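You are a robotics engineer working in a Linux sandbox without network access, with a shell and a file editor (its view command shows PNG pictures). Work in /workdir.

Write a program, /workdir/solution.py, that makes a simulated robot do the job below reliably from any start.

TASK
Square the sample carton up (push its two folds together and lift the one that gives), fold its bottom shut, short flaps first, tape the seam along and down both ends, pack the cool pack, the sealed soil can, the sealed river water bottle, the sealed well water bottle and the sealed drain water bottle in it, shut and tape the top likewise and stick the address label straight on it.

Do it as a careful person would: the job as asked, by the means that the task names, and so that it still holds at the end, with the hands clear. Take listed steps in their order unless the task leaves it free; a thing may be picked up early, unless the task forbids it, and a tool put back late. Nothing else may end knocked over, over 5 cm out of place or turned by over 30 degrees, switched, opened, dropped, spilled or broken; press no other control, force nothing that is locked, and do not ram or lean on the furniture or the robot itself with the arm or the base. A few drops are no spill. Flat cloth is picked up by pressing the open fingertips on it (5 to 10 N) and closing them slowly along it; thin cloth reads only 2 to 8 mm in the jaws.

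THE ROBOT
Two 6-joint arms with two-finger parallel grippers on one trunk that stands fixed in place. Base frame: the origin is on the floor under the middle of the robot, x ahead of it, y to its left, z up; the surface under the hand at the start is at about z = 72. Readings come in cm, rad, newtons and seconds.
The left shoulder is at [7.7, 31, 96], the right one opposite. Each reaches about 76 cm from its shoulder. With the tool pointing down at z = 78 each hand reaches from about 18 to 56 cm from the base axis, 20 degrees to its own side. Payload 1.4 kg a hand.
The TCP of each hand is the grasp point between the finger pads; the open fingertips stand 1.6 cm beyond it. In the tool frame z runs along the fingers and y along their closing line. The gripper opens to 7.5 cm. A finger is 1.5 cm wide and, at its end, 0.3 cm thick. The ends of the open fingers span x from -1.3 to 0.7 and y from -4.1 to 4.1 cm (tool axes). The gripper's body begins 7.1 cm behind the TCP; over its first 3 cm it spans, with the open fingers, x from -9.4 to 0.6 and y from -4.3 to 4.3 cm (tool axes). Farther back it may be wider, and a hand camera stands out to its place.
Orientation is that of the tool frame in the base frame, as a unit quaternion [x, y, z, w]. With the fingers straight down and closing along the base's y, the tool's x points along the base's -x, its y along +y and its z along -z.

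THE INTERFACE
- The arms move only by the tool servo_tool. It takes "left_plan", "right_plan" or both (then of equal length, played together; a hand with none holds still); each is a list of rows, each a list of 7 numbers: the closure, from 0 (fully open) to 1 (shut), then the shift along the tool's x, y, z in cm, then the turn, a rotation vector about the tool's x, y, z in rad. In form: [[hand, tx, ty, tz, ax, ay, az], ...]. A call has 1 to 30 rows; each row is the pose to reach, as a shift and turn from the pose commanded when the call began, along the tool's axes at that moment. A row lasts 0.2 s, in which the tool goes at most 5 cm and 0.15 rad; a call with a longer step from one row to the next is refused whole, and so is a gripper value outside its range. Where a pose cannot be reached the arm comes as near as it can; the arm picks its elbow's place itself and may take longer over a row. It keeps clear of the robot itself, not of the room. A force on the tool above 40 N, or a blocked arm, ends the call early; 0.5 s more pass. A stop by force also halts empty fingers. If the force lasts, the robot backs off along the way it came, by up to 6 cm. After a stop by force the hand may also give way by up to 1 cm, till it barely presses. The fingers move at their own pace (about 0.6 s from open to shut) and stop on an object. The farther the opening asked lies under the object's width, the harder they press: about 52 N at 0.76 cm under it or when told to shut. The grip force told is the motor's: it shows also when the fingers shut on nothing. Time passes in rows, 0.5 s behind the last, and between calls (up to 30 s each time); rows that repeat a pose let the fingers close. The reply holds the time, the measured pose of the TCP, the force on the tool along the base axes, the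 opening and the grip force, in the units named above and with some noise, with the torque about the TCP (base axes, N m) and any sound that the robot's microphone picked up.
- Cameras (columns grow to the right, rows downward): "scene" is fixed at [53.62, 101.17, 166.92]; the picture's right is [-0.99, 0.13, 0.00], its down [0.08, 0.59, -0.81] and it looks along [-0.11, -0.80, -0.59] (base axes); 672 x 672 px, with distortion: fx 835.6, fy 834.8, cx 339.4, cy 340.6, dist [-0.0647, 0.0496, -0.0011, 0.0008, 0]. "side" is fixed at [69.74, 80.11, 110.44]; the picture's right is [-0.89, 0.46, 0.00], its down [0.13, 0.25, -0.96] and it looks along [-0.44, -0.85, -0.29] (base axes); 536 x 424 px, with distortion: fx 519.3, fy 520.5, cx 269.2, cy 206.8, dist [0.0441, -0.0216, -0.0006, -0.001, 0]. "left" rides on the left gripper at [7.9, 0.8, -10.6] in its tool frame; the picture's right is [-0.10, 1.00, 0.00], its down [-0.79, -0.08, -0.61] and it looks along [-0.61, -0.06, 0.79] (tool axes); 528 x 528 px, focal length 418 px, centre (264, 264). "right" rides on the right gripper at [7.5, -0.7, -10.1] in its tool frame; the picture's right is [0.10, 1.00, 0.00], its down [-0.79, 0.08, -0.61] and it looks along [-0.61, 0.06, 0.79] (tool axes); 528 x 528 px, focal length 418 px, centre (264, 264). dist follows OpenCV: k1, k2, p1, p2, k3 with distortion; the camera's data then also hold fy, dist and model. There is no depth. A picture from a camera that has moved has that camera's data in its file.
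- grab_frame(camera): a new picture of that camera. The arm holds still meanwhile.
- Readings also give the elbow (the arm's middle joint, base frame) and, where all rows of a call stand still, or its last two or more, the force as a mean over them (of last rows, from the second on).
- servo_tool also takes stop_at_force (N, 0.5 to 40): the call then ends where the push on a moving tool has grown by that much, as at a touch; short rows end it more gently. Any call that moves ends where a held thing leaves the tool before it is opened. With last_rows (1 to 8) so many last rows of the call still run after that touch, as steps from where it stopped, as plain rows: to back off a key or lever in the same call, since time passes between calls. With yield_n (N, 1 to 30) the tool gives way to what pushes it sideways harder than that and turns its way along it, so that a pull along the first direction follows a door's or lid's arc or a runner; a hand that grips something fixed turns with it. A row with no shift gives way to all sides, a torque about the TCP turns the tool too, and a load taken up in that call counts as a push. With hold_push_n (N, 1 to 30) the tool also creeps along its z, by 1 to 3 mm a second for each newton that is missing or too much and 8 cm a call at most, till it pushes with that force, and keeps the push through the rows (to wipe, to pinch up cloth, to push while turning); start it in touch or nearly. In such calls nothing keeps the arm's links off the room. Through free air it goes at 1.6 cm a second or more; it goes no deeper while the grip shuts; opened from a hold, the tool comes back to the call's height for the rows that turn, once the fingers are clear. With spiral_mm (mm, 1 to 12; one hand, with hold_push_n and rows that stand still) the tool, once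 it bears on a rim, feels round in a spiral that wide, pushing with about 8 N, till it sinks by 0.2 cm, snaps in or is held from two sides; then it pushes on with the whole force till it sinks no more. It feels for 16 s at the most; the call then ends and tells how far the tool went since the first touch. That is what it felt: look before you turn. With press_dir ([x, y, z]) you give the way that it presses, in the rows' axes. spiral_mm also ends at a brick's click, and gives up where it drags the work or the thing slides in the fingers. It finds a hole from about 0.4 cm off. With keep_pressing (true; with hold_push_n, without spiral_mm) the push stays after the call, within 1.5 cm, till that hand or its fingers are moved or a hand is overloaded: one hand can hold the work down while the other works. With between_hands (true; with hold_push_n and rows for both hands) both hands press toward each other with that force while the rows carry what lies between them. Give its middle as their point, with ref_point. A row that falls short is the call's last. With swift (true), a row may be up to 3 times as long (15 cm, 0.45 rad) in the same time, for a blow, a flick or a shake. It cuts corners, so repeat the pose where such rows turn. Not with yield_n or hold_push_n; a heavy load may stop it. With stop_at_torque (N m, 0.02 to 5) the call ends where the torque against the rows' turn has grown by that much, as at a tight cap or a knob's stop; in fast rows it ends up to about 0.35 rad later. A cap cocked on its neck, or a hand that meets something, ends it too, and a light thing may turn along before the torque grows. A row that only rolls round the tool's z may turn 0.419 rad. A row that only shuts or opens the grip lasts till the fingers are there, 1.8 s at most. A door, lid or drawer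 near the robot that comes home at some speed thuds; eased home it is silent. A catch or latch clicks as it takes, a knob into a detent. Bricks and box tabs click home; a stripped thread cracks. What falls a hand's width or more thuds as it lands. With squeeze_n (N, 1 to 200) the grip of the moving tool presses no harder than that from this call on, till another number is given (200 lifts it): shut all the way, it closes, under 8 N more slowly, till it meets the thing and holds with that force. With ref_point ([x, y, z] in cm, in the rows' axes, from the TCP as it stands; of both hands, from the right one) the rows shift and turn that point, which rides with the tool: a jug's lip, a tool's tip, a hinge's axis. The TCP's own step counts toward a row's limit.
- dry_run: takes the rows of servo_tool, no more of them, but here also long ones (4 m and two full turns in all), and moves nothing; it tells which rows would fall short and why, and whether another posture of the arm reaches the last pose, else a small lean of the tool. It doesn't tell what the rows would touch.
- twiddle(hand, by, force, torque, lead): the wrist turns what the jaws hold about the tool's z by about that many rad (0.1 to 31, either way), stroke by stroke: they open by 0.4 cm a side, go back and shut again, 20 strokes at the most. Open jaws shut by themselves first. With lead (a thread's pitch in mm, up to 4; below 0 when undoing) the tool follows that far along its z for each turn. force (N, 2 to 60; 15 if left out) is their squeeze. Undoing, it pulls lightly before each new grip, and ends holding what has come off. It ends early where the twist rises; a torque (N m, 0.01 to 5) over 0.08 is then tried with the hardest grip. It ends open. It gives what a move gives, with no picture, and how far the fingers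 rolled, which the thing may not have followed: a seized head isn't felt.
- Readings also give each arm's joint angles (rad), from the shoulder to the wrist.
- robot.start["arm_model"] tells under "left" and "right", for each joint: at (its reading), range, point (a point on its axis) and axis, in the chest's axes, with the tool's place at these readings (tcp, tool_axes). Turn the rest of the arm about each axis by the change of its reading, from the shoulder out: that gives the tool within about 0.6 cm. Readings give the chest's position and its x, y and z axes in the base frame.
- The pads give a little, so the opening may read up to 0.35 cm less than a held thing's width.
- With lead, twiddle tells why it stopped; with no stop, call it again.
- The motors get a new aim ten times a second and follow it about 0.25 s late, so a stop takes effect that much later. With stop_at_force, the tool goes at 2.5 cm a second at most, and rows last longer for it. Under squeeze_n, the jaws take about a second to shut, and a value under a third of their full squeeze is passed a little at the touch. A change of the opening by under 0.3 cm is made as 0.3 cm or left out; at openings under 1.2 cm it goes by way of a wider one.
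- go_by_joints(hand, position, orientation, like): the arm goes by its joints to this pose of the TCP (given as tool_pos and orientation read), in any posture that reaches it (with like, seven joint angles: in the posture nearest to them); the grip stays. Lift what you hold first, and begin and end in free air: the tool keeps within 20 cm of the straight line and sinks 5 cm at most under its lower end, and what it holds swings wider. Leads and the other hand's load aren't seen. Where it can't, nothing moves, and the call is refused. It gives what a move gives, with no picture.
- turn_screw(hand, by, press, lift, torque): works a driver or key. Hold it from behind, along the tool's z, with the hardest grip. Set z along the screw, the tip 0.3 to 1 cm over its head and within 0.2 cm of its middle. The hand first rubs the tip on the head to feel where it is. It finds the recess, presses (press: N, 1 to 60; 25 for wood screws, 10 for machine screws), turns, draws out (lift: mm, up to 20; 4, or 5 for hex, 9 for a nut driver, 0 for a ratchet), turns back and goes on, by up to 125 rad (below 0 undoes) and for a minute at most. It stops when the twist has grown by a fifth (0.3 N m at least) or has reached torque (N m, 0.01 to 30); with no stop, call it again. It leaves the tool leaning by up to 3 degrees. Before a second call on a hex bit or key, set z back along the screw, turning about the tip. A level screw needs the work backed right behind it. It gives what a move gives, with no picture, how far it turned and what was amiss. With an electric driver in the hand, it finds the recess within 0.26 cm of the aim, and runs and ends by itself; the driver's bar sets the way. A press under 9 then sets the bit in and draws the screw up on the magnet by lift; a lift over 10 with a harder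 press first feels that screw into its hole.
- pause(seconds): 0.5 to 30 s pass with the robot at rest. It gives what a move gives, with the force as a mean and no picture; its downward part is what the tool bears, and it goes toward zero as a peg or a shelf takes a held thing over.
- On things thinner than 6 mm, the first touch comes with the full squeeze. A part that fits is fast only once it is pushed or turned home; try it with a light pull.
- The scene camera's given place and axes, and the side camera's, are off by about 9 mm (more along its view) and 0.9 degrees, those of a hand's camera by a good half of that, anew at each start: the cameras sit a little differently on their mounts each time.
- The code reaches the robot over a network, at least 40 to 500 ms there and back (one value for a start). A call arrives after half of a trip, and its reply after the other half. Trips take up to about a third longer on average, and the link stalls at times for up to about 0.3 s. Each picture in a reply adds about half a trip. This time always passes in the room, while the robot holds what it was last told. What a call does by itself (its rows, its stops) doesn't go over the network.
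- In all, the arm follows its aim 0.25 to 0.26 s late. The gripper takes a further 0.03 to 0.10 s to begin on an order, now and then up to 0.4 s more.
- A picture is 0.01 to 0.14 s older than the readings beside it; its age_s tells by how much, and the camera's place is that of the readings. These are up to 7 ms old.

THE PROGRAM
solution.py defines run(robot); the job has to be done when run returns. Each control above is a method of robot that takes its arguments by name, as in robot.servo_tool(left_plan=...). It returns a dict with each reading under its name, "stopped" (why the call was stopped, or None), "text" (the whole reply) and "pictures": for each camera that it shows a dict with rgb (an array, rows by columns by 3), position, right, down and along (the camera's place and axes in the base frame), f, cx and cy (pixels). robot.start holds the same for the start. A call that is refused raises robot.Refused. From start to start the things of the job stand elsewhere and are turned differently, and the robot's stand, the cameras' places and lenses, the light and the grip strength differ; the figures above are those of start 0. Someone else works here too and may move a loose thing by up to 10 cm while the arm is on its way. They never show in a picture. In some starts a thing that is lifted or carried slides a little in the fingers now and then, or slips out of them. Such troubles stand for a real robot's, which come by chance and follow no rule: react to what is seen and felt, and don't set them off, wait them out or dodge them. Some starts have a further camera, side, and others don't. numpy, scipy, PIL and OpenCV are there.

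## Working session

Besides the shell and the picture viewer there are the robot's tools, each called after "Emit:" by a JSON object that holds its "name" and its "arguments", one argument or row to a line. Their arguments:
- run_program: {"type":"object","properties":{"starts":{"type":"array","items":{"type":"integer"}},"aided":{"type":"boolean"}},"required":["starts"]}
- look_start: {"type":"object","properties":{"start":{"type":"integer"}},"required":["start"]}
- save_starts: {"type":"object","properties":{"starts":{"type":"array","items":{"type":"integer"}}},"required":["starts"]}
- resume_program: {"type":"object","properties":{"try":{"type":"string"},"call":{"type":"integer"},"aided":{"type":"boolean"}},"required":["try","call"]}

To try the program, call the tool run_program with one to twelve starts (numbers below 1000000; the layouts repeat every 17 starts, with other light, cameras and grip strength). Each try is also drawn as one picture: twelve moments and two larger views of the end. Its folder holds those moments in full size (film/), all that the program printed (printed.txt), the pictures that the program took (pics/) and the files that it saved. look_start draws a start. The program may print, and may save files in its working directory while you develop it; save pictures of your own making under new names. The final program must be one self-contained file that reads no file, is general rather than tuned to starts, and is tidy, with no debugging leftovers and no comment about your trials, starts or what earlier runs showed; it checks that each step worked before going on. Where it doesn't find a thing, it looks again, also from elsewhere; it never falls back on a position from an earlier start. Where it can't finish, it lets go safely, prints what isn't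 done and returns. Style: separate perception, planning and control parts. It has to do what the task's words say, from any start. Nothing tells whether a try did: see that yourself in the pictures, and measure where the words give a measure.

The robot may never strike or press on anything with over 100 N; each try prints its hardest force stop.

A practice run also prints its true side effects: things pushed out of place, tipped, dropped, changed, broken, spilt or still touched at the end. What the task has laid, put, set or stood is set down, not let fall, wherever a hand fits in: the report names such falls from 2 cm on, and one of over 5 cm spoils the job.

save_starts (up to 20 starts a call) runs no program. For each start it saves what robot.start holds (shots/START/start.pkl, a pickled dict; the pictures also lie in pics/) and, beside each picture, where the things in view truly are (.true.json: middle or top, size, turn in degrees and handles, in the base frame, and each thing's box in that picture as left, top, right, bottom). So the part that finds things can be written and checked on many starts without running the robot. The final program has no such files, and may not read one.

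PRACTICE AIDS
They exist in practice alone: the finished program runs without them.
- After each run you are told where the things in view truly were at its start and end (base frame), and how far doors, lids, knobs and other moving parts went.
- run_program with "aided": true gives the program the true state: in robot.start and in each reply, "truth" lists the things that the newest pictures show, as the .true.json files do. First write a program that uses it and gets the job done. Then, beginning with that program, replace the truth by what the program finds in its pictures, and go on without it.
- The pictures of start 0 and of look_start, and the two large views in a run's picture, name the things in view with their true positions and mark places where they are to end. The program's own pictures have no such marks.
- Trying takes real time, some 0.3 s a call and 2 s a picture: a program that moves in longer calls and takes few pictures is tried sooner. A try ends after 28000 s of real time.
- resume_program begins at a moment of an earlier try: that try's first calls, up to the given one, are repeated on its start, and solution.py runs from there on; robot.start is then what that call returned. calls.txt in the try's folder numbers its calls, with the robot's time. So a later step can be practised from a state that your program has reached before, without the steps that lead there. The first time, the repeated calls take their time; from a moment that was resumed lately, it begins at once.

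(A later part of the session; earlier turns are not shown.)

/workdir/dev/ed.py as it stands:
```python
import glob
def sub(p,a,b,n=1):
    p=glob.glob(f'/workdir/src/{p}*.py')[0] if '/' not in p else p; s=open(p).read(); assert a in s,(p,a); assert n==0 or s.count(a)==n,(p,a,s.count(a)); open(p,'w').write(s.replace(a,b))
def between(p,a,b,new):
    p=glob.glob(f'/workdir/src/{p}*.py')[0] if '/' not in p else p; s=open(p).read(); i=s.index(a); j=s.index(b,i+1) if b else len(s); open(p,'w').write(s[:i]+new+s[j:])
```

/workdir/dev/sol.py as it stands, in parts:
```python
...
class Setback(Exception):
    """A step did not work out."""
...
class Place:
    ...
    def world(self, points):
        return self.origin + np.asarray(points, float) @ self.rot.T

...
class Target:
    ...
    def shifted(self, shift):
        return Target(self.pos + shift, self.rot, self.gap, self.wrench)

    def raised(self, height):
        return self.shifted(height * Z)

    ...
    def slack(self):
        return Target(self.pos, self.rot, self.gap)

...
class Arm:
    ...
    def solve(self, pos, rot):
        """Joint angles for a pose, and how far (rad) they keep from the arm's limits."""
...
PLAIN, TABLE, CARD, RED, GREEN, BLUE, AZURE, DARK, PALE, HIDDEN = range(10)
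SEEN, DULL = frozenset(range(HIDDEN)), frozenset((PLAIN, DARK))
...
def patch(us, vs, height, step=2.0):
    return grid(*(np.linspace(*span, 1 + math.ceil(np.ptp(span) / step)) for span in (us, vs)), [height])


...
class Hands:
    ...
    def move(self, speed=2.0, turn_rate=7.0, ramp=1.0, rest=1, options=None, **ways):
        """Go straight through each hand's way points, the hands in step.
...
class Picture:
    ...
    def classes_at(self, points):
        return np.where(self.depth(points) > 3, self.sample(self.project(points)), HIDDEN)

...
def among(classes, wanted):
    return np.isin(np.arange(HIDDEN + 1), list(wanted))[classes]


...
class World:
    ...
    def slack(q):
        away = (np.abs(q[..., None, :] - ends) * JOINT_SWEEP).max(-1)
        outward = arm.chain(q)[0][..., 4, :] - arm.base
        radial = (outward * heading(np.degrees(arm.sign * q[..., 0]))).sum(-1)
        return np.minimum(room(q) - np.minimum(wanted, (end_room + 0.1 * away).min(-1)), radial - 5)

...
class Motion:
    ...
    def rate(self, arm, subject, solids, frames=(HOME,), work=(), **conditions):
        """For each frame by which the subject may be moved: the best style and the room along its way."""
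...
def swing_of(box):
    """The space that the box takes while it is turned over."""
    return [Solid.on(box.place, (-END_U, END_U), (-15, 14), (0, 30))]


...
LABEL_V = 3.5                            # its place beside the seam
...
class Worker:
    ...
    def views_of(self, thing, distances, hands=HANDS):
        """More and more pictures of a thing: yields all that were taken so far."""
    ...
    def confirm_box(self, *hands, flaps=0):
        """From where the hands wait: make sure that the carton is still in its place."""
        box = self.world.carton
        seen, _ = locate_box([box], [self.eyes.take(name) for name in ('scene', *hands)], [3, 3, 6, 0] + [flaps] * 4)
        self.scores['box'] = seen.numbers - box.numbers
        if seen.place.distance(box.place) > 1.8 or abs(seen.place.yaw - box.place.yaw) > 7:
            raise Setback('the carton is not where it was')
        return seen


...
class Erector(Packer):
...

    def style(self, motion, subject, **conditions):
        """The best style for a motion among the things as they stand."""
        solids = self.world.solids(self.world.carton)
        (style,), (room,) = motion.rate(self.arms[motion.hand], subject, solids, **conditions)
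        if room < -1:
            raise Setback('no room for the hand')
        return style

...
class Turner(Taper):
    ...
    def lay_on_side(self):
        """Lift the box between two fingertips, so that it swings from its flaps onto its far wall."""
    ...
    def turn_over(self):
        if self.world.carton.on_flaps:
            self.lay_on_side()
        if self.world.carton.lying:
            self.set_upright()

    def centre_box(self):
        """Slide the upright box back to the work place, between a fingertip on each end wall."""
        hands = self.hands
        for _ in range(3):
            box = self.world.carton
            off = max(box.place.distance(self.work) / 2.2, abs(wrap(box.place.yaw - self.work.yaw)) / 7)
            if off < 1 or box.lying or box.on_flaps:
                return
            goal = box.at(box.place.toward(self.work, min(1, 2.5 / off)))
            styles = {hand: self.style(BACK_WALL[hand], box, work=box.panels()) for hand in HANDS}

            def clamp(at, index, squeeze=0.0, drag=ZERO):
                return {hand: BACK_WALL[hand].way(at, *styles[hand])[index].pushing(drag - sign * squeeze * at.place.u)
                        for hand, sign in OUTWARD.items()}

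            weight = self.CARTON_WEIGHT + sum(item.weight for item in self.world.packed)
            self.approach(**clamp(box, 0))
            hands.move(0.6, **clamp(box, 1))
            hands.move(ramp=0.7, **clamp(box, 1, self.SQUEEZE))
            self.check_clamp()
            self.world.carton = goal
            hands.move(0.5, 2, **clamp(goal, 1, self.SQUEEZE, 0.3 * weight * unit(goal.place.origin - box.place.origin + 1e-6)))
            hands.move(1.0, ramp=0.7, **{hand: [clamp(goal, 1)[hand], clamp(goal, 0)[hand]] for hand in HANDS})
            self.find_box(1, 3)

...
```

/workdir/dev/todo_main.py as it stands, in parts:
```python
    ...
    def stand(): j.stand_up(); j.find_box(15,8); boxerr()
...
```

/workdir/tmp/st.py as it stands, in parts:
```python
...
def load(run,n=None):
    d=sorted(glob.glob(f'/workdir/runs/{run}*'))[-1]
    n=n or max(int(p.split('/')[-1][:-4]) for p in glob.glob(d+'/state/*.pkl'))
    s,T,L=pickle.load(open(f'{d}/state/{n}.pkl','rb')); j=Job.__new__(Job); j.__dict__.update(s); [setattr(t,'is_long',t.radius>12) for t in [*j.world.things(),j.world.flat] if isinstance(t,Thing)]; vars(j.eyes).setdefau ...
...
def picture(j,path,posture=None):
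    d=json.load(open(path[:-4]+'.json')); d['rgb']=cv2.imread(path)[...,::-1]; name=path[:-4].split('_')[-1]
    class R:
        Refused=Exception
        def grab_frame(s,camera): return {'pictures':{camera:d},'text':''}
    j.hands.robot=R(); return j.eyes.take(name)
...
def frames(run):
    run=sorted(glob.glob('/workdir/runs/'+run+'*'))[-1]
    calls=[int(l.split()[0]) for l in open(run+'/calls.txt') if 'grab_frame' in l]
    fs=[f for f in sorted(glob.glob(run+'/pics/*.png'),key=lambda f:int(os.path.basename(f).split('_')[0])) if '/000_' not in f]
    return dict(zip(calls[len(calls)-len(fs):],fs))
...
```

```bash
cd /workdir/dev; python3 - <<'EOF'
from ed import *
sub('l_','''    def style(self, motion, subject, **conditions):
        """The best style for a motion among the things as they stand."""
        solids = self.world.solids(self.world.carton)
        (style,), (room,) = motion.rate(self.arms[motion.hand], subject, solids, **conditions)
        if room < -1:
''','''    def rating(self, motion, subject, **conditions):
        """The best style for a motion among the things as they stand, and the room that it leaves."""
        solids = self.world.solids(self.world.carton)
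        (style,), (room,) = motion.rate(self.arms[motion.hand], subject, solids, **conditions)
        return style, room

    def style(self, motion, subject, **conditions):
        style, room = self.rating(motion, subject, **conditions)
        if room < -1:
''')
sub('o_','''        if self.world.carton.on_flaps:
            self.lay_on_side()
''','''        box = self.world.carton
        if box.on_flaps:
            if min(self.rating(motion, box, work=swing_of(box))[1] for motion in TURN_OVER.values()) < 0.3:
                self.centre_box()
            self.lay_on_side()
''')
sub('o_',"if off < 1 or box.lying or box.on_flaps:","if off < 1 or box.lying:")
sub('o_',"Slide the upright box back","Slide the box back")
EOF
./build; cd ..; dev/show bear_down hold_force shut_longs; for r in 65 67; do grep -B9 "cannot bear down" runs/136_start$r/log.txt | cut -c1-170; echo; done
```

```text
# c_control.py
    def bear_down(self, hand, force):
        """Press down where the hand is, but not so hard that the robot takes the arm's giving for a jam."""
        arm, target = self.arms[hand], self.targets[hand].slack()
        q = arm.solve(target.pos, target.rot)[0]
        give = norm(arm.pose(q + arm.torques(q, target.pushing(-Z).wrench) / STIFFNESS)[0] - target.pos)
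        for share in (1, 0.85, 0.7):
            with suppress(Stopped):
                return self.move(**{hand: target.pushing(-share * min(force, 9.6 / give) * Z)})
        raise Setback('the hand cannot bear down')
# m_fold.py
def hold_force(box):
    """What keeps the flaps shut and the box in its place; a packed box helps with its weight."""
    return 16.0 if box.on_flaps else 12.5
# m_fold.py
    def shut_longs(self):
        """Press both long flaps down; then the left hand alone holds them, a finger on each."""
        hands, box, sides = self.hands, self.world.carton, {LEFT: FAR_SIDE, RIGHT: NEAR_SIDE}
        styles = {hand: self.style(SHUT_LONG[hand], box) for hand in HANDS}
        def on(hand, angle, force=0.0):
            target, push = over_long_flap(box, sides[hand], angle, *styles[hand])
            return target.pushing(force * (push - OUTWARD[hand] * cos(angle) * box.place.u), at=finger(1, target.gap))
        rests = {hand: box.angles[side] for hand, side in sides.items()}
        stops = (0.08, 0.5), (0.38, 3), (0.65, 5.5), (0.84, 6.5), (1, 7)
        self.approach(**{hand: on(hand, max(18, rest - 25)).raised(5) for hand, rest in rests.items()})
        self.confirm_box(*HANDS)
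        hands.move(**{hand: on(hand, max(18, rest - 25)) for hand, rest in rests.items()})
        hands.move(0.7 if min(rests.values()) < 70 else CREEP, **{
            hand: [on(hand, rest + share * (89 - rest), force) for share, force in stops] for hand, rest in rests.items()})
        if max(norm(hands.lag(hand)) for hand in HANDS) > 2.6:
            raise Setback('a long flap does not shut')
        hands.bear_down(LEFT, hold_force(box))
        hands.move(1.2, right=[on(RIGHT, 90), on(RIGHT, 90).backed(8)])
        box.angles = dict.fromkeys(SIDES, 90.0)
   T [52.6, -11.3, 77.2] yaw -61 tilt 90 | Rw=90
#694 shut_longs:3008 L 41,-10,83 e0.6,-0.9,0.3 a3 g5.6 F-0,-0,-7 | R 44,-19,83 e-0.0,0.2,0.2 a0 g0.0 F0,0,-7 
   T [52.6, -11.3, 77.2] yaw -61 tilt 90 | Bt=90 Ft=90 Lt=90 Rt=90
#695 bear_down:769 L 41,-10,83 e1.2,-1.5,0.8 a5 g5.6 F0,0,-12 STOP stopped in row 7 (left hand): the arm was blocked (hand on something outside); the command
   T [52.6, -11.3, 77.2] yaw -61 tilt 90 | Bt=87 Ft=84
#696 bear_down:769 L 41,-10,83 e1.7,-1.9,1.0 a6 g5.6 F0,0,-11 STOP stopped in row 12 (left hand): the arm was blocked (hand on something outside); the comman
   T [52.7, -11.5, 77.2] yaw -61 tilt 90 | Ft=81
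#697 bear_down:769 L 41,-10,83 e1.9,-2.0,1.2 a7 g5.6 F0,0,-9 STOP stopped in row 10 (left hand): the arm was blocked (hand on something outside); the comman
   T [52.8, -11.6, 77.2] yaw -61 tilt 90 | Bt=84 Ft=79
Setback while trying to tape the top: the hand cannot bear down

   T [46.2, -14.8, 77.3] yaw -57 tilt 90 | Rw=90
#601 shut_longs:3007 L 40,-13,90 e-0.1,-0.0,0.1 a0 g5.6 | R 35,-26,88 e-0.1,0.1,-0.1 a1 g0.0 
#602 shut_longs:3008 L 35,-15,83 e1.2,-0.7,0.6 a3 g5.6 F-0,-0,-7 | R 38,-24,83 e-1.9,0.5,-0.1 a5 g0.0 F0,0,-7 
   T [46.2, -14.8, 77.2] yaw -57 tilt 90 | Bt=90 Ft=84 Lt=90 Rt=90
#603 bear_down:769 L 35,-15,83 e1.4,-1.0,0.5 a4 g5.6 F0,0,-12 STOP stopped in row 7 (left hand): the arm was blocked (hand on something outside); the command
   T [46.3, -14.8, 77.2] yaw -57 tilt 90 | Bt=86
#604 bear_down:769 L 35,-15,83 e1.9,-1.6,1.0 a6 g5.6 F0,0,-11 STOP stopped in row 12 (left hand): the arm was blocked (hand on something outside); the comman
   T [46.4, -15.0, 77.2] yaw -57 tilt 90 | Ft=79
#605 bear_down:769 L 35,-15,83 e1.9,-1.4,1.0 a6 g5.6 F0,0,-9 STOP stopped in row 10 (left hand): the arm was blocked (hand on something outside); the comman
Setback while trying to tape the top: the hand cannot bear down
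```

```bash
cd /workdir; for r in runs/13[26]_*; do echo -n "$r: "; sed -n '/checkpoint [0-9]* 11 /,$p' $r/log.txt | grep -B3 "bear_down" | grep "shut_longs.*F\|bear_down" | head -9| sed 's/ | R.*//; s/STOP.*/STOP/; s/^#[0-9]* //; s/:[0-9]* L//' | tr '\n' ';' | cut -c1-420; echo; done; dev/show over_long_flap SHUT_LONG shut_long; grep -n "SHUT_LONG" -A3 src/f_motions.py
```

```text
runs/132_start36: shut_longs 39,-7,83 e0.8,-0.7,0.3 a2 g5.6 F-0,-0,-7;bear_down 39,-7,83 e0.7,-0.6,0.1 a2 g5.5 F0,0,-12 ;bear_down 45,-5,82 e0.2,-0.0,0.6 a1 g0.0 F0,0,-12 ;

runs/132_start37: shut_longs 36,-14,83 e1.4,-0.4,0.7 a3 g5.6 F-0,-0,-7;bear_down 36,-14,83 e1.4,-0.4,0.8 a3 g5.6 F0,0,-12 ;bear_down 42,-12,82 e0.2,-0.2,1.1 a2 g0.0 F0,0,-12 ;

runs/132_start38: 
runs/132_start40: 
runs/132_start41: 
runs/132_start42: 
runs/132_start43: shut_longs 41,-9,83 e0.6,-1.0,0.5 a3 g5.5 F-0,-0,-7;bear_down 41,-9,83 e1.1,-1.4,0.7 a5 g5.5 F0,0,-12 STOP;bear_down 41,-9,83 e1.7,-1.8,1.0 a7 g5.5 F0,0,-11 STOP;bear_down 41,-9,83 e1.5,-1.7,1.1 a6 g5.5 F0,0,-9 STOP;shut_longs 41,-9,83 e-0.0,-0.8,0.3 a2 g5.6 F-0,-0,-7;bear_down 41,-9,83 e-0.2,-0.9,0.3 a2 g5.6 F0,0,-12 ;bear_down 46,-5,82 e0.5,-0.2,0.8 a2 g0.0 F0,0,-12 ;

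runs/132_start48: shut_longs 40,-11,83 e0.8,-0.7,0.3 a3 g5.6 F-0,-0,-7;bear_down 40,-11,83 e0.7,-0.8,0.4 a3 g5.6 F0,0,-12 ;bear_down 46,-9,82 e0.1,-0.0,0.7 a1 g0.0 F0,0,-12 ;

runs/132_start49: 
runs/132_start51: shut_longs 40,-13,83 e0.8,-1.0,0.6 a2 g5.6 F-0,-0,-7;bear_down 40,-13,83 e0.7,-1.0,0.6 a3 g5.6 F0,0,-12 ;bear_down 46,-10,82 e0.2,-0.2,0.9 a1 g0.0 F0,0,-12 ;

runs/132_start52: 
runs/132_start56: 
runs/136_start53: 
runs/136_start55: shut_longs 40,-12,83 e1.0,-0.5,0.5 a2 g5.6 F-0,-0,-7;bear_down 40,-12,83 e0.8,-0.6,0.2 a2 g5.6 F0,0,-12 ;bear_down 47,-10,82 e0.1,-0.1,0.5 a1 g0.0 F0,0,-12 ;

runs/136_start57: shut_longs 39,-12,83 e0.7,-0.8,0.3 a2 g5.6 F-0,-0,-7;bear_down 39,-12,83 e0.5,-0.6,0.0 a2 g5.5 F0,0,-12 ;bear_down 45,-11,82 e0.0,0.0,0.5 a1 g0.0 F0,0,-12 ;

runs/136_start58: 
runs/136_start61: 
runs/136_start62: 
runs/136_start63: 
runs/136_start64: 
runs/136_start65: shut_longs 41,-10,83 e0.6,-0.9,0.3 a3 g5.6 F-0,-0,-7;bear_down 41,-10,83 e1.2,-1.5,0.8 a5 g5.6 F0,0,-12 STOP;bear_down 41,-10,83 e1.7,-1.9,1.0 a6 g5.6 F0,0,-11 STOP;bear_down 41,-10,83 e1.9,-2.0,1.2 a7 g5.6 F0,0,-9 STOP;shut_longs 41,-11,83 e-0.1,-0.7,0.3 a1 g5.6 F-0,-0,-7;bear_down 41,-11,83 e-0.1,-0.6,0.3 a1 g5.6 F0,0,-12 ;bear_down 46,-6,82 e0.1,-0.0,0.7 a1 g0.0 F0,0,-12 ;

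runs/136_start66: 
runs/136_start67: shut_longs 35,-15,83 e1.2,-0.7,0.6 a3 g5.6 F-0,-0,-7;bear_down 35,-15,83 e1.4,-1.0,0.5 a4 g5.6 F0,0,-12 STOP;bear_down 35,-15,83 e1.9,-1.6,1.0 a6 g5.6 F0,0,-11 STOP;bear_down 35,-15,83 e1.9,-1.4,1.0 a6 g5.6 F0,0,-9 STOP;shut_longs 35,-15,83 e-0.0,-0.6,0.2 a1 g5.6 F-0,-0,-7;bear_down 35,-15,83 e-0.0,-0.6,0.2 a1 g5.6 F0,0,-12 ;bear_down 41,-13,82 e0.3,-0.0,0.6 a1 g0.0 F0,0,-12 ;

runs/136_start69: shut_longs 38,-11,83 e0.7,-0.9,0.6 a3 g5.7 F-0,-0,-7;bear_down 38,-11,83 e0.6,-0.9,0.5 a3 g5.7 F0,0,-12 ;bear_down 43,-8,82 e0.1,-0.2,0.9 a2 g0.0 F0,0,-12 ;

# f_motions.py
def over_long_flap(box, side, angle, head, dip):
    """A fingertip on a long flap, and the way to push. The hand grows steeper, and so stiffer, as the flap sinks.
    On the far flap the hand is open and rolled, so that its other finger comes down on the near flap last.
    """
    along, gap, roll = (6, 5.6, np.interp(angle, (50, 90), (-45, 0))) if side == FAR_SIDE else (3, 0, 0)
    point, push = box.on_flap(side, angle, 5.9, along, 0.4)
    rot = box.place.aim(head, np.interp(angle, (15, 90), (min(dip, 42), dip)), roll)
    return Target.tip(point, rot, gap, finger(1, gap)), push
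# f_motions.py
def shut_long(side):
    return lambda box, *style: [over_long_flap(box, side, angle, *style)[0].raised(up)
                                for angle, up in ((15, 5), (15, 0), (90, 0))]
243:SHUT_LONG = {LEFT: Motion(LEFT, shut_long(FAR_SIDE), (0,), (55, 48, 40)),
244-             RIGHT: Motion(RIGHT, shut_long(NEAR_SIDE), (145, 130, 110), (38, 46))}
245-
246-
```

```bash
cd /workdir; cat src/c_control.py | sed -n '1,229p'
```

```text
# =====================================================================================================
# Control
# =====================================================================================================

CREEP = 0.25                             # cm in a row: slow enough to touch hard things gently
NO_SPHERES = np.zeros((0, 4))


class Stopped(Setback):
    """The robot ended a move early."""


class Load:
    """What a hand holds: its weight, its centre and covering spheres, in the tool frame."""

    def __init__(self, weight=0.0, centre=ZERO, spheres=NO_SPHERES):
        self.weight, self.centre, self.spheres = weight, centre, spheres

    def wrench(self, rot):
        force = self.weight * Z + 0 * rot[..., 0]
        return np.concatenate([force, np.cross(rot @ self.centre / 100, force)], -1)


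class Hands:
    """Moves both hands to true poses, allowing for the arms' offsets, softness and friction."""

    ROW_SHIFT, ROW_TURN, CALL_ROWS = 4.5, 0.14, 30

    def __init__(self, robot):
        self.robot, self.reading = robot, robot.start
        self.arms = {hand: Arm(hand) for hand in HANDS}
        self.loads = {hand: Load() for hand in HANDS}
        self.drag = {hand: np.zeros(6) for hand in HANDS}       # -1..1: which way each joint last moved
        self.droop = {hand: np.zeros(6) for hand in HANDS}      # how far the joints rest off their command
        self.command = {hand: self.read_pose(hand) for hand in HANDS}
        self.targets = {hand: Target(*self.command[hand], FULL_GAP) for hand in HANDS}
        self.adrift = set()                                     # hands whose command is not exactly known
        self.sounds = ''

    def call(self, name, **arguments):
        try:
            reply = getattr(self.robot, name)(**arguments)
        except self.robot.Refused as refusal:
            raise Setback(f'{name} was refused: {refusal}') from None
        if 'left_tool_pos' in reply:
            self.reading = reply
        self.sounds += reply['text']
        return reply

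    # ---- readings

    def read_pose(self, hand):
        rot = Rotation.from_quat(self.reading[hand + '_orientation']).as_matrix()
        return np.array(self.reading[hand + '_tool_pos'], float), rot

    def read_joints(self, hand):
        return self.arms[hand].solve(*self.read_pose(hand))[0]

    def wrench(self, hand):
        target = self.targets[hand]
        return target.wrench + self.loads[hand].wrench(target.rot)

    def joints(self, hand):
        q = self.read_joints(hand)
        return q + self.arms[hand].bending(q, self.wrench(hand), self.drag[hand])

    def pose(self, hand):
        """Where the hand truly is."""
        return Target(*self.arms[hand].pose(self.joints(hand)), self.gap(hand))

    def gap(self, hand):
        return float(self.reading[hand + '_finger_gap'])

    def lag(self, hand, offset=TIP):
        """How far a point of the tool has stayed off its target."""
        return self.pose(hand).point(offset) - self.targets[hand].point(offset)

    def spheres(self, hand):
        """Centres and radii that cover an arm and its load."""
        pose, held = self.pose(hand), self.loads[hand].spheres
        centres = self.arms[hand].spheres(self.joints(hand), self.gap(hand))
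        return np.vstack([centres, pose.pos + held[:, :3] @ pose.rot.T]), np.r_[WIDE_RADII, held[:, 3]]

    def heard(self, word):
        return word in self.sounds

    # ---- moves

    def adopt(self, hand):
        """Take the present pose as the hand's target."""
        pose = self.pose(hand)
        self.targets[hand] = Target(pose.pos, pose.rot, self.targets[hand].gap)

    def anchor(self, hand):
        """In free air: rows are relative, so after a stop the command is given once as an absolute pose."""
        if hand in self.adrift:
            pos, rot = self.command[hand]
            with suppress(Setback):
                self.call('go_by_joints', hand=hand, position=pos.tolist(), like=list(self.reading[hand + '_joint angles']),
                          orientation=Rotation.from_matrix(rot).as_quat().tolist())
                self.adrift.remove(hand)

    def move(self, speed=2.0, turn_rate=7.0, ramp=1.0, rest=1, options=None, **ways):
        """Go straight through each hand's way points, the hands in step.

        speed, turn_rate and ramp bound the cm, degrees and newtons of change in one row.
        """
        ways = {hand: way if isinstance(way, list) else [way] for hand, way in ways.items()}
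        now = {hand: self.targets[hand] for hand in ways}
        paths = {hand: [] for hand in ways}
        for index in range(max(map(len, ways.values()))):
            ahead, rows = {}, 1
            for hand, way in ways.items():
                a, b = now[hand], way[min(index, len(way) - 1)]
                if not b.wrench.any() and not self.loads[hand].weight:
                    b = self.arms[hand].within_reach(b)
                ahead[hand] = b if b.gap is not None else b.opened(a.gap)
                rows = max(rows, norm(b.pos - a.pos) / speed, norm(b.wrench[:3] - a.wrench[:3]) / ramp,
                           math.degrees(norm(to_rotvec(a.rot.T @ b.rot))) / turn_rate)
            rows = math.ceil(rows - 1e-6)
            for hand in ways:
                paths[hand] += [now[hand].toward(ahead[hand], (row + 1) / rows) for row in range(rows)]
            now = ahead
        self.play({hand: path + path[-1:] * rest for hand, path in paths.items()}, options)

    def follow(self, hand, postures, gap, pace=1.0):
        """Go through postures, straight in joint space."""
        arm, path, self.droop[hand] = self.arms[hand], [], np.zeros(6)
        for a, b in zip(postures, postures[1:]):
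            line = arm.pose(np.linspace(a, b, 8))[0]
            rows = math.ceil(max(np.abs(b - a).max() / 0.11, norm(np.diff(line, axis=0)).sum() / 3.5, 1) / pace)
            path += [Target(*arm.pose(a + (b - a) * min(1, row / rows)), gap) for row in range(1, rows + 2)]
        self.play({hand: path + path[-1:]})

    def grip(self, hand, gap, rest=2, **options):
        self.play({hand: [self.targets[hand].opened(gap)] * (1 + rest)}, options)

    def bear_down(self, hand, force):
        """Press down where the hand is, but not so hard that the robot takes the arm's giving for a jam."""
        arm, target = self.arms[hand], self.targets[hand].slack()
        q = arm.solve(target.pos, target.rot)[0]
        give = norm(arm.pose(q + arm.torques(q, target.pushing(-Z).wrench) / STIFFNESS)[0] - target.pos)
        for share in (1, 0.85, 0.7):
            with suppress(Stopped):
                return self.move(**{hand: target.pushing(-share * min(force, 9.6 / give) * Z)})
        raise Setback('the hand cannot bear down')

    def relax(self, *hands):
        """Let the hands' push fade."""
        self.move(**{hand: self.targets[hand].slack() for hand in hands})

    def settle(self, *hands, within=0.5):
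        """In free air: learn how far the joints rest off their targets and make up for it."""
        off = [hand for hand in hands if norm(self.lag(hand)) > within]
        for hand in off:
            target = self.targets[hand]
            error = self.arms[hand].solve(target.pos, target.rot)[0] - self.joints(hand)
            error[np.abs(error) < 0.004] = 0
            self.droop[hand] = np.clip(self.droop[hand] + 0.85 * error, -0.035, 0.035)
            self.drag[hand] = np.where(error, np.sign(error), self.drag[hand])
        if off:
            self.move(**{hand: self.targets[hand] for hand in off})

    def descend(self, hand, *way):
        """Come down to a target that lies close over something hard."""
        self.move(1.2, **{hand: [*way[:-1], way[-1].raised(1.4)]})
        self.settle(hand, within=0.4)
        self.move(CREEP, **{hand: way[-1]})

    def skim(self, hand, start, way):
        """Go a level way in short steps, keeping the height closely, till something holds the hand back."""
        trim = 0.0
        for distance in np.arange(0, norm(way), 0.6):
            self.move(CREEP, **{hand: start.shifted(distance * unit(way) + trim * Z)})
            if self.lag(hand) @ unit(way) < -0.7:
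                return
            trim -= 0.7 * (self.lag(hand)[2] + trim)
        raise Setback('nothing was felt')

    def commands(self, hand, path):
        """The poses to ask for so that the soft arm comes to the path's targets."""
        arm, path = self.arms[hand], [self.targets[hand]] + path
        rots = np.array([target.rot for target in path])
        q, leeway = arm.solve(np.array([target.pos for target in path]), rots)
        if leeway.min() < min(leeway[0], 0) - 0.15:
            raise Setback('a way is out of reach')
        wrench = np.array([target.wrench for target in path]) + self.loads[hand].wrench(rots)
        drags = [self.drag[hand]]
        for step in np.diff(q, axis=0):
            drags.append(np.clip(drags[-1] + step / math.radians(0.4), -1, 1))
        self.drag[hand], drags = drags[-1], np.array(drags)
        q += arm.torques(q, wrench) / STIFFNESS + STICTION * drags + self.droop[hand] - arm.bending(q, wrench, drags)
        return list(zip(*arm.pose(np.clip(q[1:], JOINT_LOW + 0.01, JOINT_HIGH - 0.01))))

    def play(self, paths, options=None):
        """Send each hand's targets as rows; a row is split where its command would step too far."""
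        wanted = {hand: self.commands(hand, path) for hand, path in paths.items()}
        now, rows = {hand: self.command[hand] for hand in paths}, []
        for index in range(len(next(iter(paths.values())))):
            steps = {hand: (wanted[hand][index][0] - pos, to_rotvec(rot.T @ wanted[hand][index][1]))
                     for hand, (pos, rot) in now.items()}
            parts = math.ceil(max(1, *(max(norm(shift) / self.ROW_SHIFT, norm(twist) / self.ROW_TURN)
                                       for shift, twist in steps.values())))
            for share in np.arange(1, parts + 1) / parts:
                rows.append({hand: (pos + share * steps[hand][0], rot @ from_rotvec(share * steps[hand][1]),
                                    paths[hand][index]) for hand, (pos, rot) in now.items()})
            now = {hand: wanted[hand][index] for hand in paths}
        for first in range(0, len(rows), self.CALL_ROWS):
            self.send(rows[first:first + self.CALL_ROWS], options or {})

    def send(self, rows, options):
        plans = {}
        for hand in rows[0]:
            origin, axes = self.command[hand]
            plans[hand + '_plan'] = [
                [float(np.clip(1 - target.gap / FULL_GAP, 0, 1)), *((pos - origin) @ axes).tolist(),
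                 *to_rotvec(axes.T @ rot).tolist()] for pos, rot, target in (row[hand] for row in rows)]
        reply = self.call('servo_tool', **plans, **options)
        for hand, (pos, rot, target) in rows[-1].items():
            self.command[hand], self.targets[hand] = (pos, rot), target
        trouble = reply['stopped'] or next((key for key in reply if 'out of reach' in key), None)
        if trouble:
            for hand in HANDS if reply['stopped'] else rows[-1]:
                self.command[hand] = self.read_pose(hand)
                self.adopt(hand)
                self.adrift.add(hand)
            raise Stopped(trouble)
```

```bash
cd /workdir/dev; python3 - <<'EOF'
from ed import *
sub('c_',"""        arm, target = self.arms[hand], self.targets[hand].slack()
        q = arm.solve(target.pos, target.rot)[0]
        give""","""        arm, target = self.arms[hand], self.targets[hand].slack().shifted(self.lag(hand) * (X + Y))
        q = arm.solve(target.pos, target.rot)[0]
        give""")
EOF
./build; cd ..; python3 - <<'EOF'
import cv2,glob,numpy as np
rows=[]
for s in (69,57,55,65,67):
    r=f'runs/136_start{s}'; ims=[cv2.imread(f'{r}/ends{n}.png') for n in (7,12)]
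    rows.append(np.hstack(ims))
cv2.imwrite('tmp/z.png',np.vstack(rows))
print(np.vstack(rows).shape)
EOF
for s in 69 57 55 65 67; do grep -h "^{'name': 'address" runs/136_start$s/log.txt | cut -c1-330; done; ls runs/136_start69 runs/136_start69/film; cat src/p_label.py
```

```text
(1200, 1440, 3)
{'name': 'address label', 'centre': [44.0, -13.8, 82.5], 'size': [7.6, 11.4, 0.0], 'yaw': -151.0, 'tilt': 0, 'foot_top_z': [82.5, 82.6]} [ 40.7 -15.6 -62.1  91.6  90.   89.7  90.   90. ]
{'name': 'address label', 'centre': [44.6, -16.3, 82.5], 'size': [7.6, 11.4, 0.0], 'yaw': -153.0, 'tilt': 0, 'foot_top_z': [82.5, 82.6]} [ 41.9 -17.3 -60.9  91.3  90.   90.   90.   90. ]
{'name': 'address label', 'centre': [47.1, -15.0, 82.5], 'size': [7.6, 11.4, 0.0], 'yaw': -150.0, 'tilt': 0, 'foot_top_z': [82.5, 82.6]} [ 44.  -16.5 -58.3  89.6  90.   90.   90.   89.9]
{'name': 'address label', 'centre': [48.6, -13.4, 82.5], 'size': [7.6, 11.4, 0.0], 'yaw': -150.0, 'tilt': 0, 'foot_top_z': [82.5, 82.6]} [ 44.5 -15.7 -61.3  90.4  90.   90.   90.   90. ]
{'name': 'address label', 'centre': [42.2, -17.2, 82.5], 'size': [7.6, 11.4, 0.0], 'yaw': -144.0, 'tilt': 0, 'foot_top_z': [82.5, 82.6]} [ 39.  -20.2 -54.7  89.7  90.   90.   90.   90.2]
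runs/136_start69:
calls.txt
ends12.png
ends7.png
film
film.png
free.pkl
log.txt
pics
printed.txt
sol_copy.py
solution.py
state
todo_copy.py

runs/136_start69/film:
00_0s.png
01_273s.png
02_563s.png
03_912s.png
04_1127s.png
05_1372s.png
06_1536s.png
07_1754s.png
08_1814s.png
09_1907s.png
10_1924s.png
11_1964s.png


class Labeller(Turner):
    """Taking the label off its feeder and sticking it on the box."""

    hold = None                          # how the label lies in the left hand

    def label_on_feeder(self):
        return self.search_near(self.world.feeder, [self.eyes.take(name) for name in ('scene', LEFT)], 3, 8)[1]

    def take_label(self):
        hands, feeder = self.hands, self.world.feeder
        self.find(feeder)
        (dip, self.hold), room = plan_labelling(self.world, self.arms)
        if room < -1.5:
            raise Setback('no room to take the label')
        self.approach(left=peel_label(feeder.place, dip, *self.hold)[0])
        feeder.place = self.confirm(feeder, LEFT)
        hover, grip, *away = peel_label(feeder.place, dip, *self.hold)
        for target in (hover, grip):
            hands.move(0.8, left=target)
            hands.settle(LEFT, within=0.3)
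        hands.grip(LEFT, 0)
        hands.move(0.8, left=away)
        self.scores['peeled'] = self.label_on_feeder()
        if self.scores['peeled'] > 0.6:
            raise Setback('the label is still on its feeder')
        hands.loads[LEFT], self.world.label_waiting = label_load(*self.hold), False

    def dab(self, target, force):
        hands, now = self.hands, self.hands.targets[RIGHT].slack()
        hands.move(1.2, ramp=2, right=[now, now.raised(2.5), target.raised(2.5), target.raised(1.5)])
        hands.move(CREEP, ramp=0.8, right=[target, target.pushing(-force * Z)])

    def lay_label(self):
        """Lay the label down from its far end, pin it and draw the fingers out."""
        hands, hold, box = self.hands, self.hold, self.find_box(1, 1, (RIGHT,))
        above, high, low, out = lay_label(box, *hold)
        there = self.arms[LEFT].spheres(self.arms[LEFT].solve(low.pos, low.rot)[0], 1), WIDE_RADII
        far, middle, _ = self.way(DAB_LABEL, box, other=there)
        self.approach(left=above)
        self.confirm_box(LEFT)
        hands.move(1.0, left=high)
        hands.settle(LEFT, within=0.3)
        hands.loads[LEFT] = Load()
        hands.move(0.5, left=[laying_label(box, angle, *hold) for angle in (38, 30)])
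        self.travel(RIGHT, far.raised(6))
        self.dab(far, 8)
        hands.move(0.5, left=[laying_label(box, angle, *hold).pushing(-2 * box.place.u) for angle in (22, 14, 7)])
        self.dab(middle, 13)
        hands.relax(LEFT)
        hands.grip(LEFT, 0.9)
        hands.move(0.5, left=out.opened(0.9))
        hands.move(1.2, ramp=2, left=out.opened(0.9).raised(8), right=[middle, middle.raised(4)])

    def stick_label(self):
        """Lay the label on the box and dab it down along its length."""
        if self.hands.loads[LEFT].weight:
            self.lay_label()
        self.park(LEFT)
        spots = self.way(DAB_LABEL, self.world.carton)
        self.travel(RIGHT, spots[1].raised(4))
        for spot in spots[::-1]:
            self.dab(spot, 10)
        self.hands.move(1.2, ramp=2, right=[spots[0], spots[0].raised(8)])
```

View /workdir/tmp/z.png

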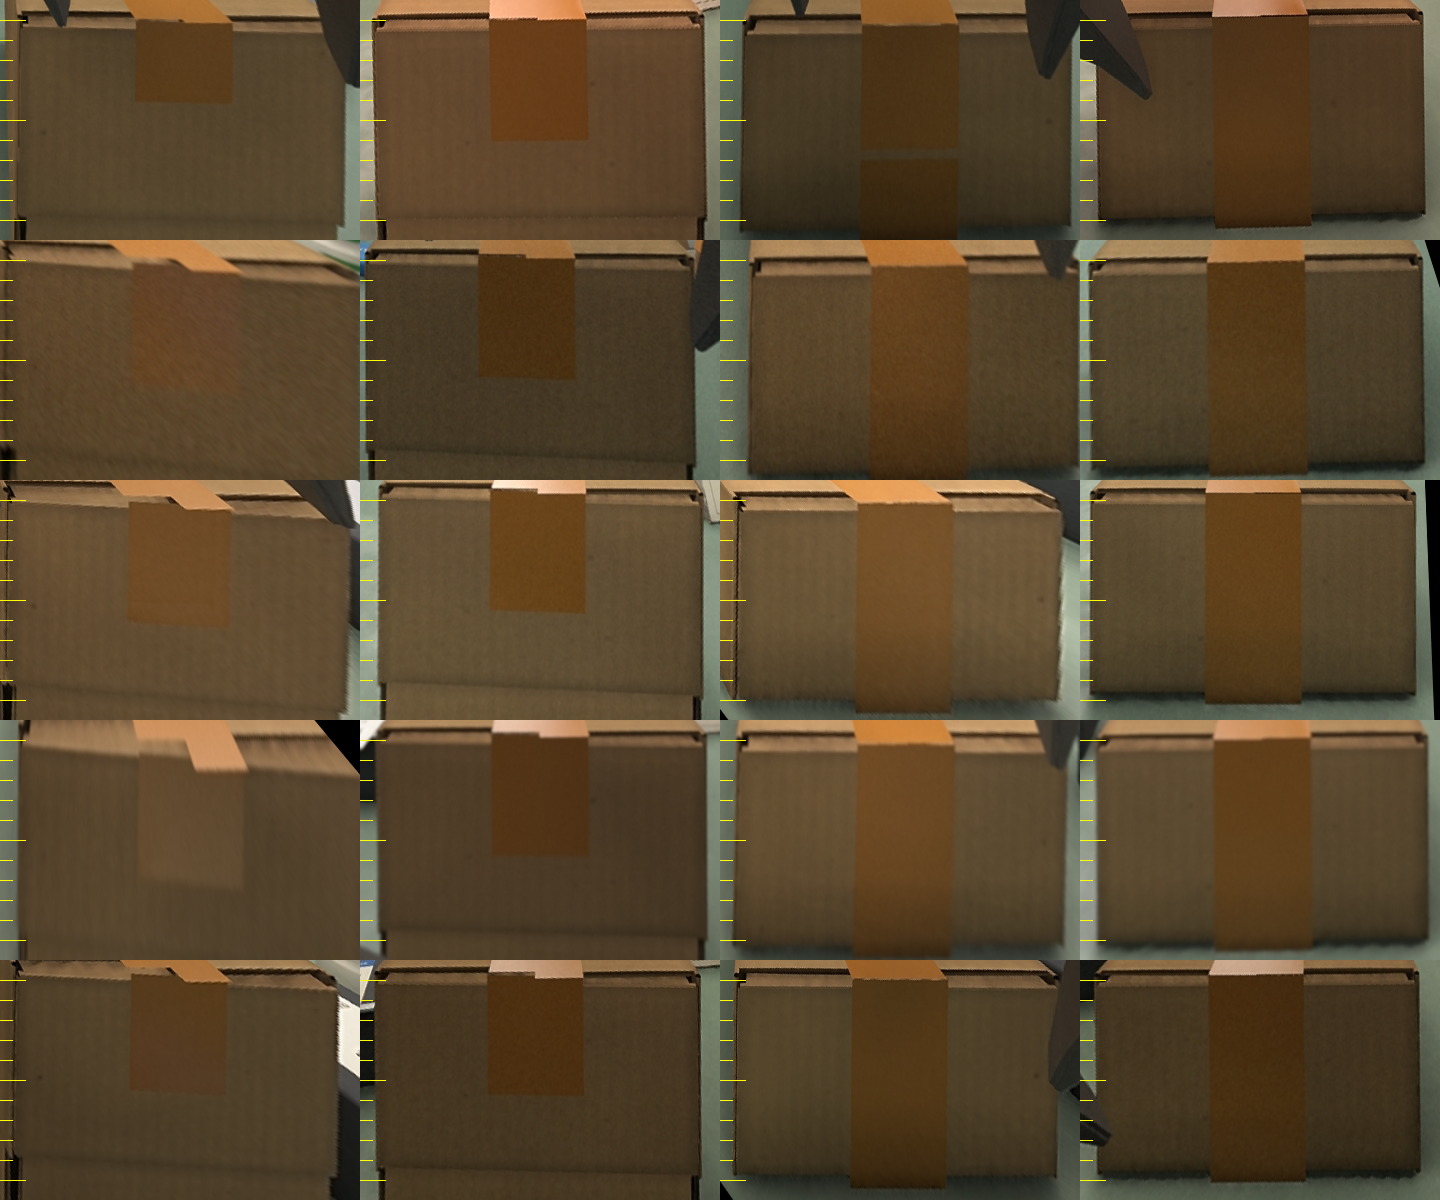

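```bash
cd /workdir; grep -n "TAPE_DOWN" src/f_motions.py; grep -n -A8 "roll:" runs/136_start69/log.txt | head -12 | cut -c1-170; python3 - <<'EOF'
import cv2,glob,numpy as np
ims=[]
for s in (69,57,55,65,67):
    f=sorted(glob.glob(f'runs/136_start{s}/pics/*_scene.png'),key=lambda f:int(f.split('/')[-1].split('_')[0]))[-1]
    ims.append(cv2.resize(cv2.imread(f)[230:560,200:530],(480,480),interpolation=cv2.INTER_CUBIC))
ims.append(ims[0]*0)
cv2.imwrite('tmp/z.png',np.vstack([np.hstack(ims[:3]),np.hstack(ims[3:])]))
EOF
```

```text
273:TAPE_DOWN = 4.7
295:        lean = np.interp(u, (-9, HANDOVER_U), (np.interp(height, (-TAPE_DOWN, -1), (END_LEAN, EDGE_LEAN)), START_LEAN))
303:        (ROLLER_U + 3, -TAPE_DOWN), (ROLLER_U, 4), (HANDOVER_U, 1), (-2, 1), (-7, 1), (-ROLLER_U, 1),
304:        (-ROLLER_U, -2), (-ROLLER_U, -TAPE_DOWN), (-ROLLER_U - 1, -TAPE_DOWN, ZERO, CUT_LEAN))]
288:#275 roll:3110 R 47,-26,105 e0.0,0.1,0.1 a0 g2.2 | roller 13.9,0.1,-4.6 
289:#276 roll:3110 R 46,-25,105 e-0.0,0.2,0.1 a1 g2.2 F-3,5,0 | roller 12.7,0.1,-4.6  heard: rip
290:#277 roll:3110 R 46,-25,105 e0.1,-0.0,-0.2 a0 g2.2 F-3,5,0 | roller 12.6,-0.0,-4.5 
291:#278 roll:3110 R 46,-25,107 e-0.0,-0.0,-0.3 a1 g2.2 F-3,5,0 | roller 12.6,-0.3,-2.9 
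292:#279 roll:3110 R 46,-25,109 e-0.2,-0.1,-0.6 a1 g2.2 F-3,5,0 | roller 12.6,-0.2,-1.6  heard: rip
293:#280 roll:3110 R 46,-25,109 e-0.1,0.3,0.1 a1 g2.2 F-1,3,0 | roller 12.0,0.4,-0.1 
294:#281 roll:3110 R 46,-25,110 e-0.5,1.1,-0.2 a4 g2.2 F-1,2,0 | roller 10.4,-0.1,0.6 
295:#282 roll:3110 R 45,-23,111 e-0.3,0.1,-0.7 a2 g2.2 F0,0,-8 | roller 9.9,-0.6,0.5  heard: rip
296-   T [31.2, -17.7, 85.1] yaw -63 tilt 90 | Bb=90
297:#283 roll:3110 R 45,-21,110 e-0.2,-0.0,-0.0 a0 g2.2 F-0,1,-8 | roller 8.9,0.1,0.5  heard: rip
298:#284 roll:3110 R 44,-20,110 e-0.1,-0.1,-0.0 a0 g2.2 F-0,1,-8 | roller 7.7,0.2,0.5 
299:#285 roll:3110 R 43,-19,110 e0.0,-0.1,0.0 a0 g2.2 F-0,1,-8 | roller 6.4,0.2,0.5  heard: rip
```

View /workdir/tmp/z.png

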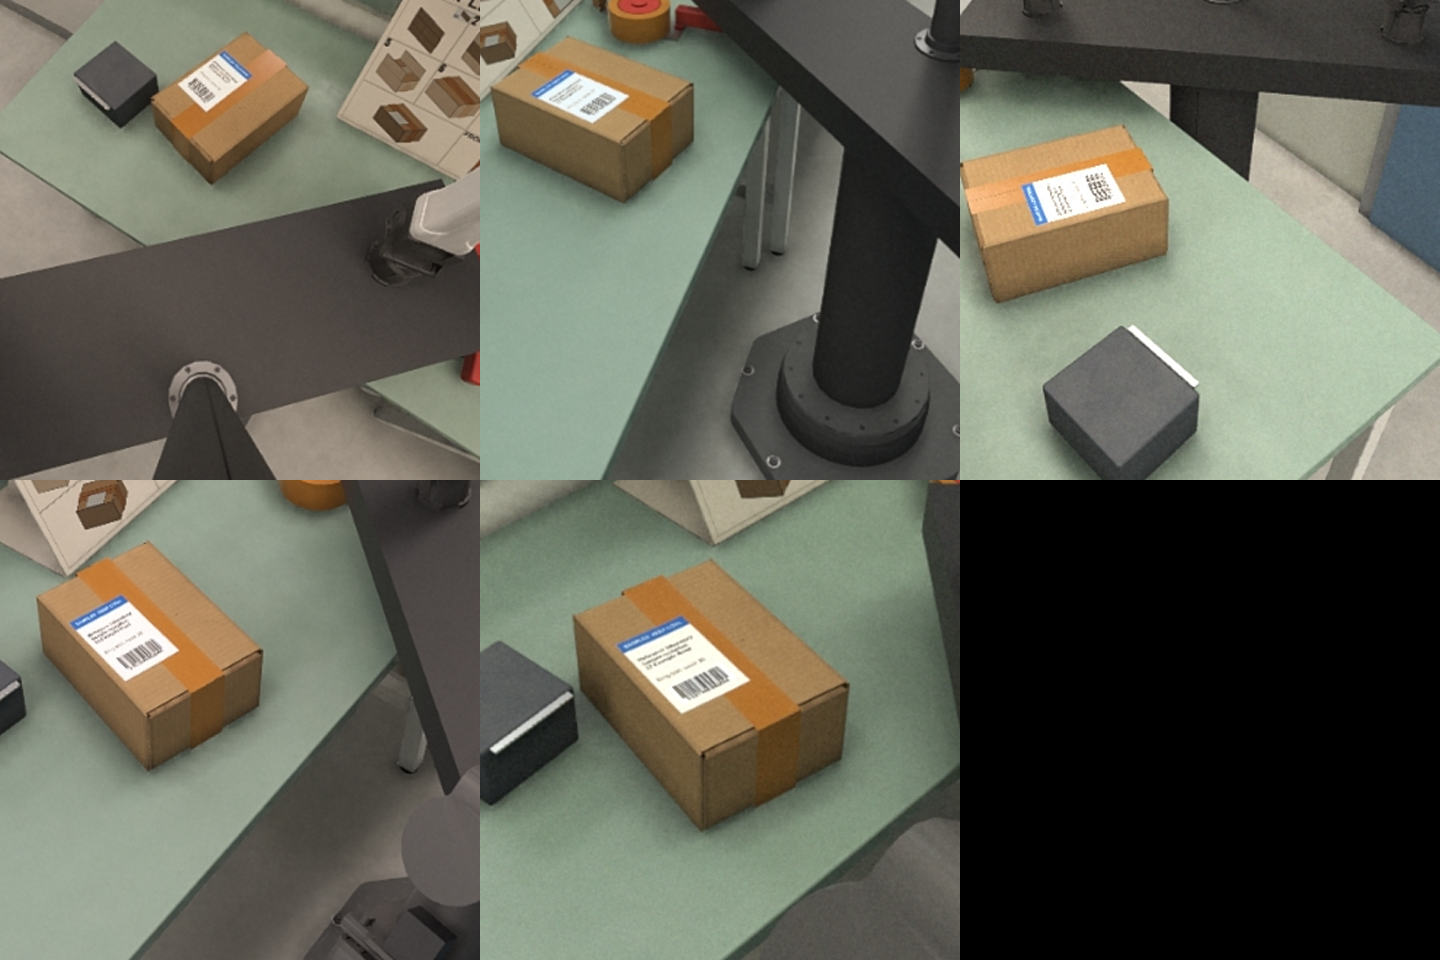

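```bash
cd /workdir/dev; python3 - <<'EOF'
from ed import *
sub('p_','''        self.hands.move(1.2, ramp=2, right=[spots[0], spots[0].raised(8)])
''','''        self.hands.move(1.2, ramp=2, right=[spots[0], spots[0].raised(8)])
        if not any(map(self.label_shows, self.views_of(self.world.carton, (36, 50)))):
            raise Setback('the label is not on the box')

    def label_shows(self, pictures):
        box = self.world.carton
        points = box.place.world(patch((-4, 4), (LABEL_V - 2, LABEL_V + 2), box.top, 1.0))
        classes = np.concatenate([picture.classes_at(points) for picture in pictures])
        return among(classes, SEEN - {CARD}).sum() > 10 + (classes == CARD).sum()
''')
EOF
./build; cd ../tmp; cat > k5.py <<'EOF'
from st import *
for r in (69,57,55,65,67):
    j,T=load(f'136_start{r}'); F=frames(f'136_start{r}'); cs=sorted(F)
    print(r,[(F[c][-9:-4],bool(j.label_shows([picture(j,F[c])]))) for c in cs if 'scene' in F[c]][-9:])
EOF
python3 k5.py; ls ../dev/once.py
```

```text
69 [('scene', False), ('scene', False), ('scene', True), ('scene', True), ('scene', True), ('scene', True), ('scene', True), ('scene', True), ('scene', True)]
57 [('scene', True), ('scene', False), ('scene', True), ('scene', True), ('scene', True), ('scene', True), ('scene', True), ('scene', True), ('scene', True)]
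55 [('scene', False), ('scene', False), ('scene', True), ('scene', True), ('scene', True), ('scene', True), ('scene', True), ('scene', True), ('scene', True)]
65 [('scene', False), ('scene', False), ('scene', True), ('scene', True), ('scene', True), ('scene', True), ('scene', True), ('scene', True), ('scene', True)]
67 [('scene', False), ('scene', False), ('scene', True), ('scene', True), ('scene', True), ('scene', True), ('scene', True), ('scene', True), ('scene', True)]
ls: cannot access '../dev/once.py': No such file or directory
```

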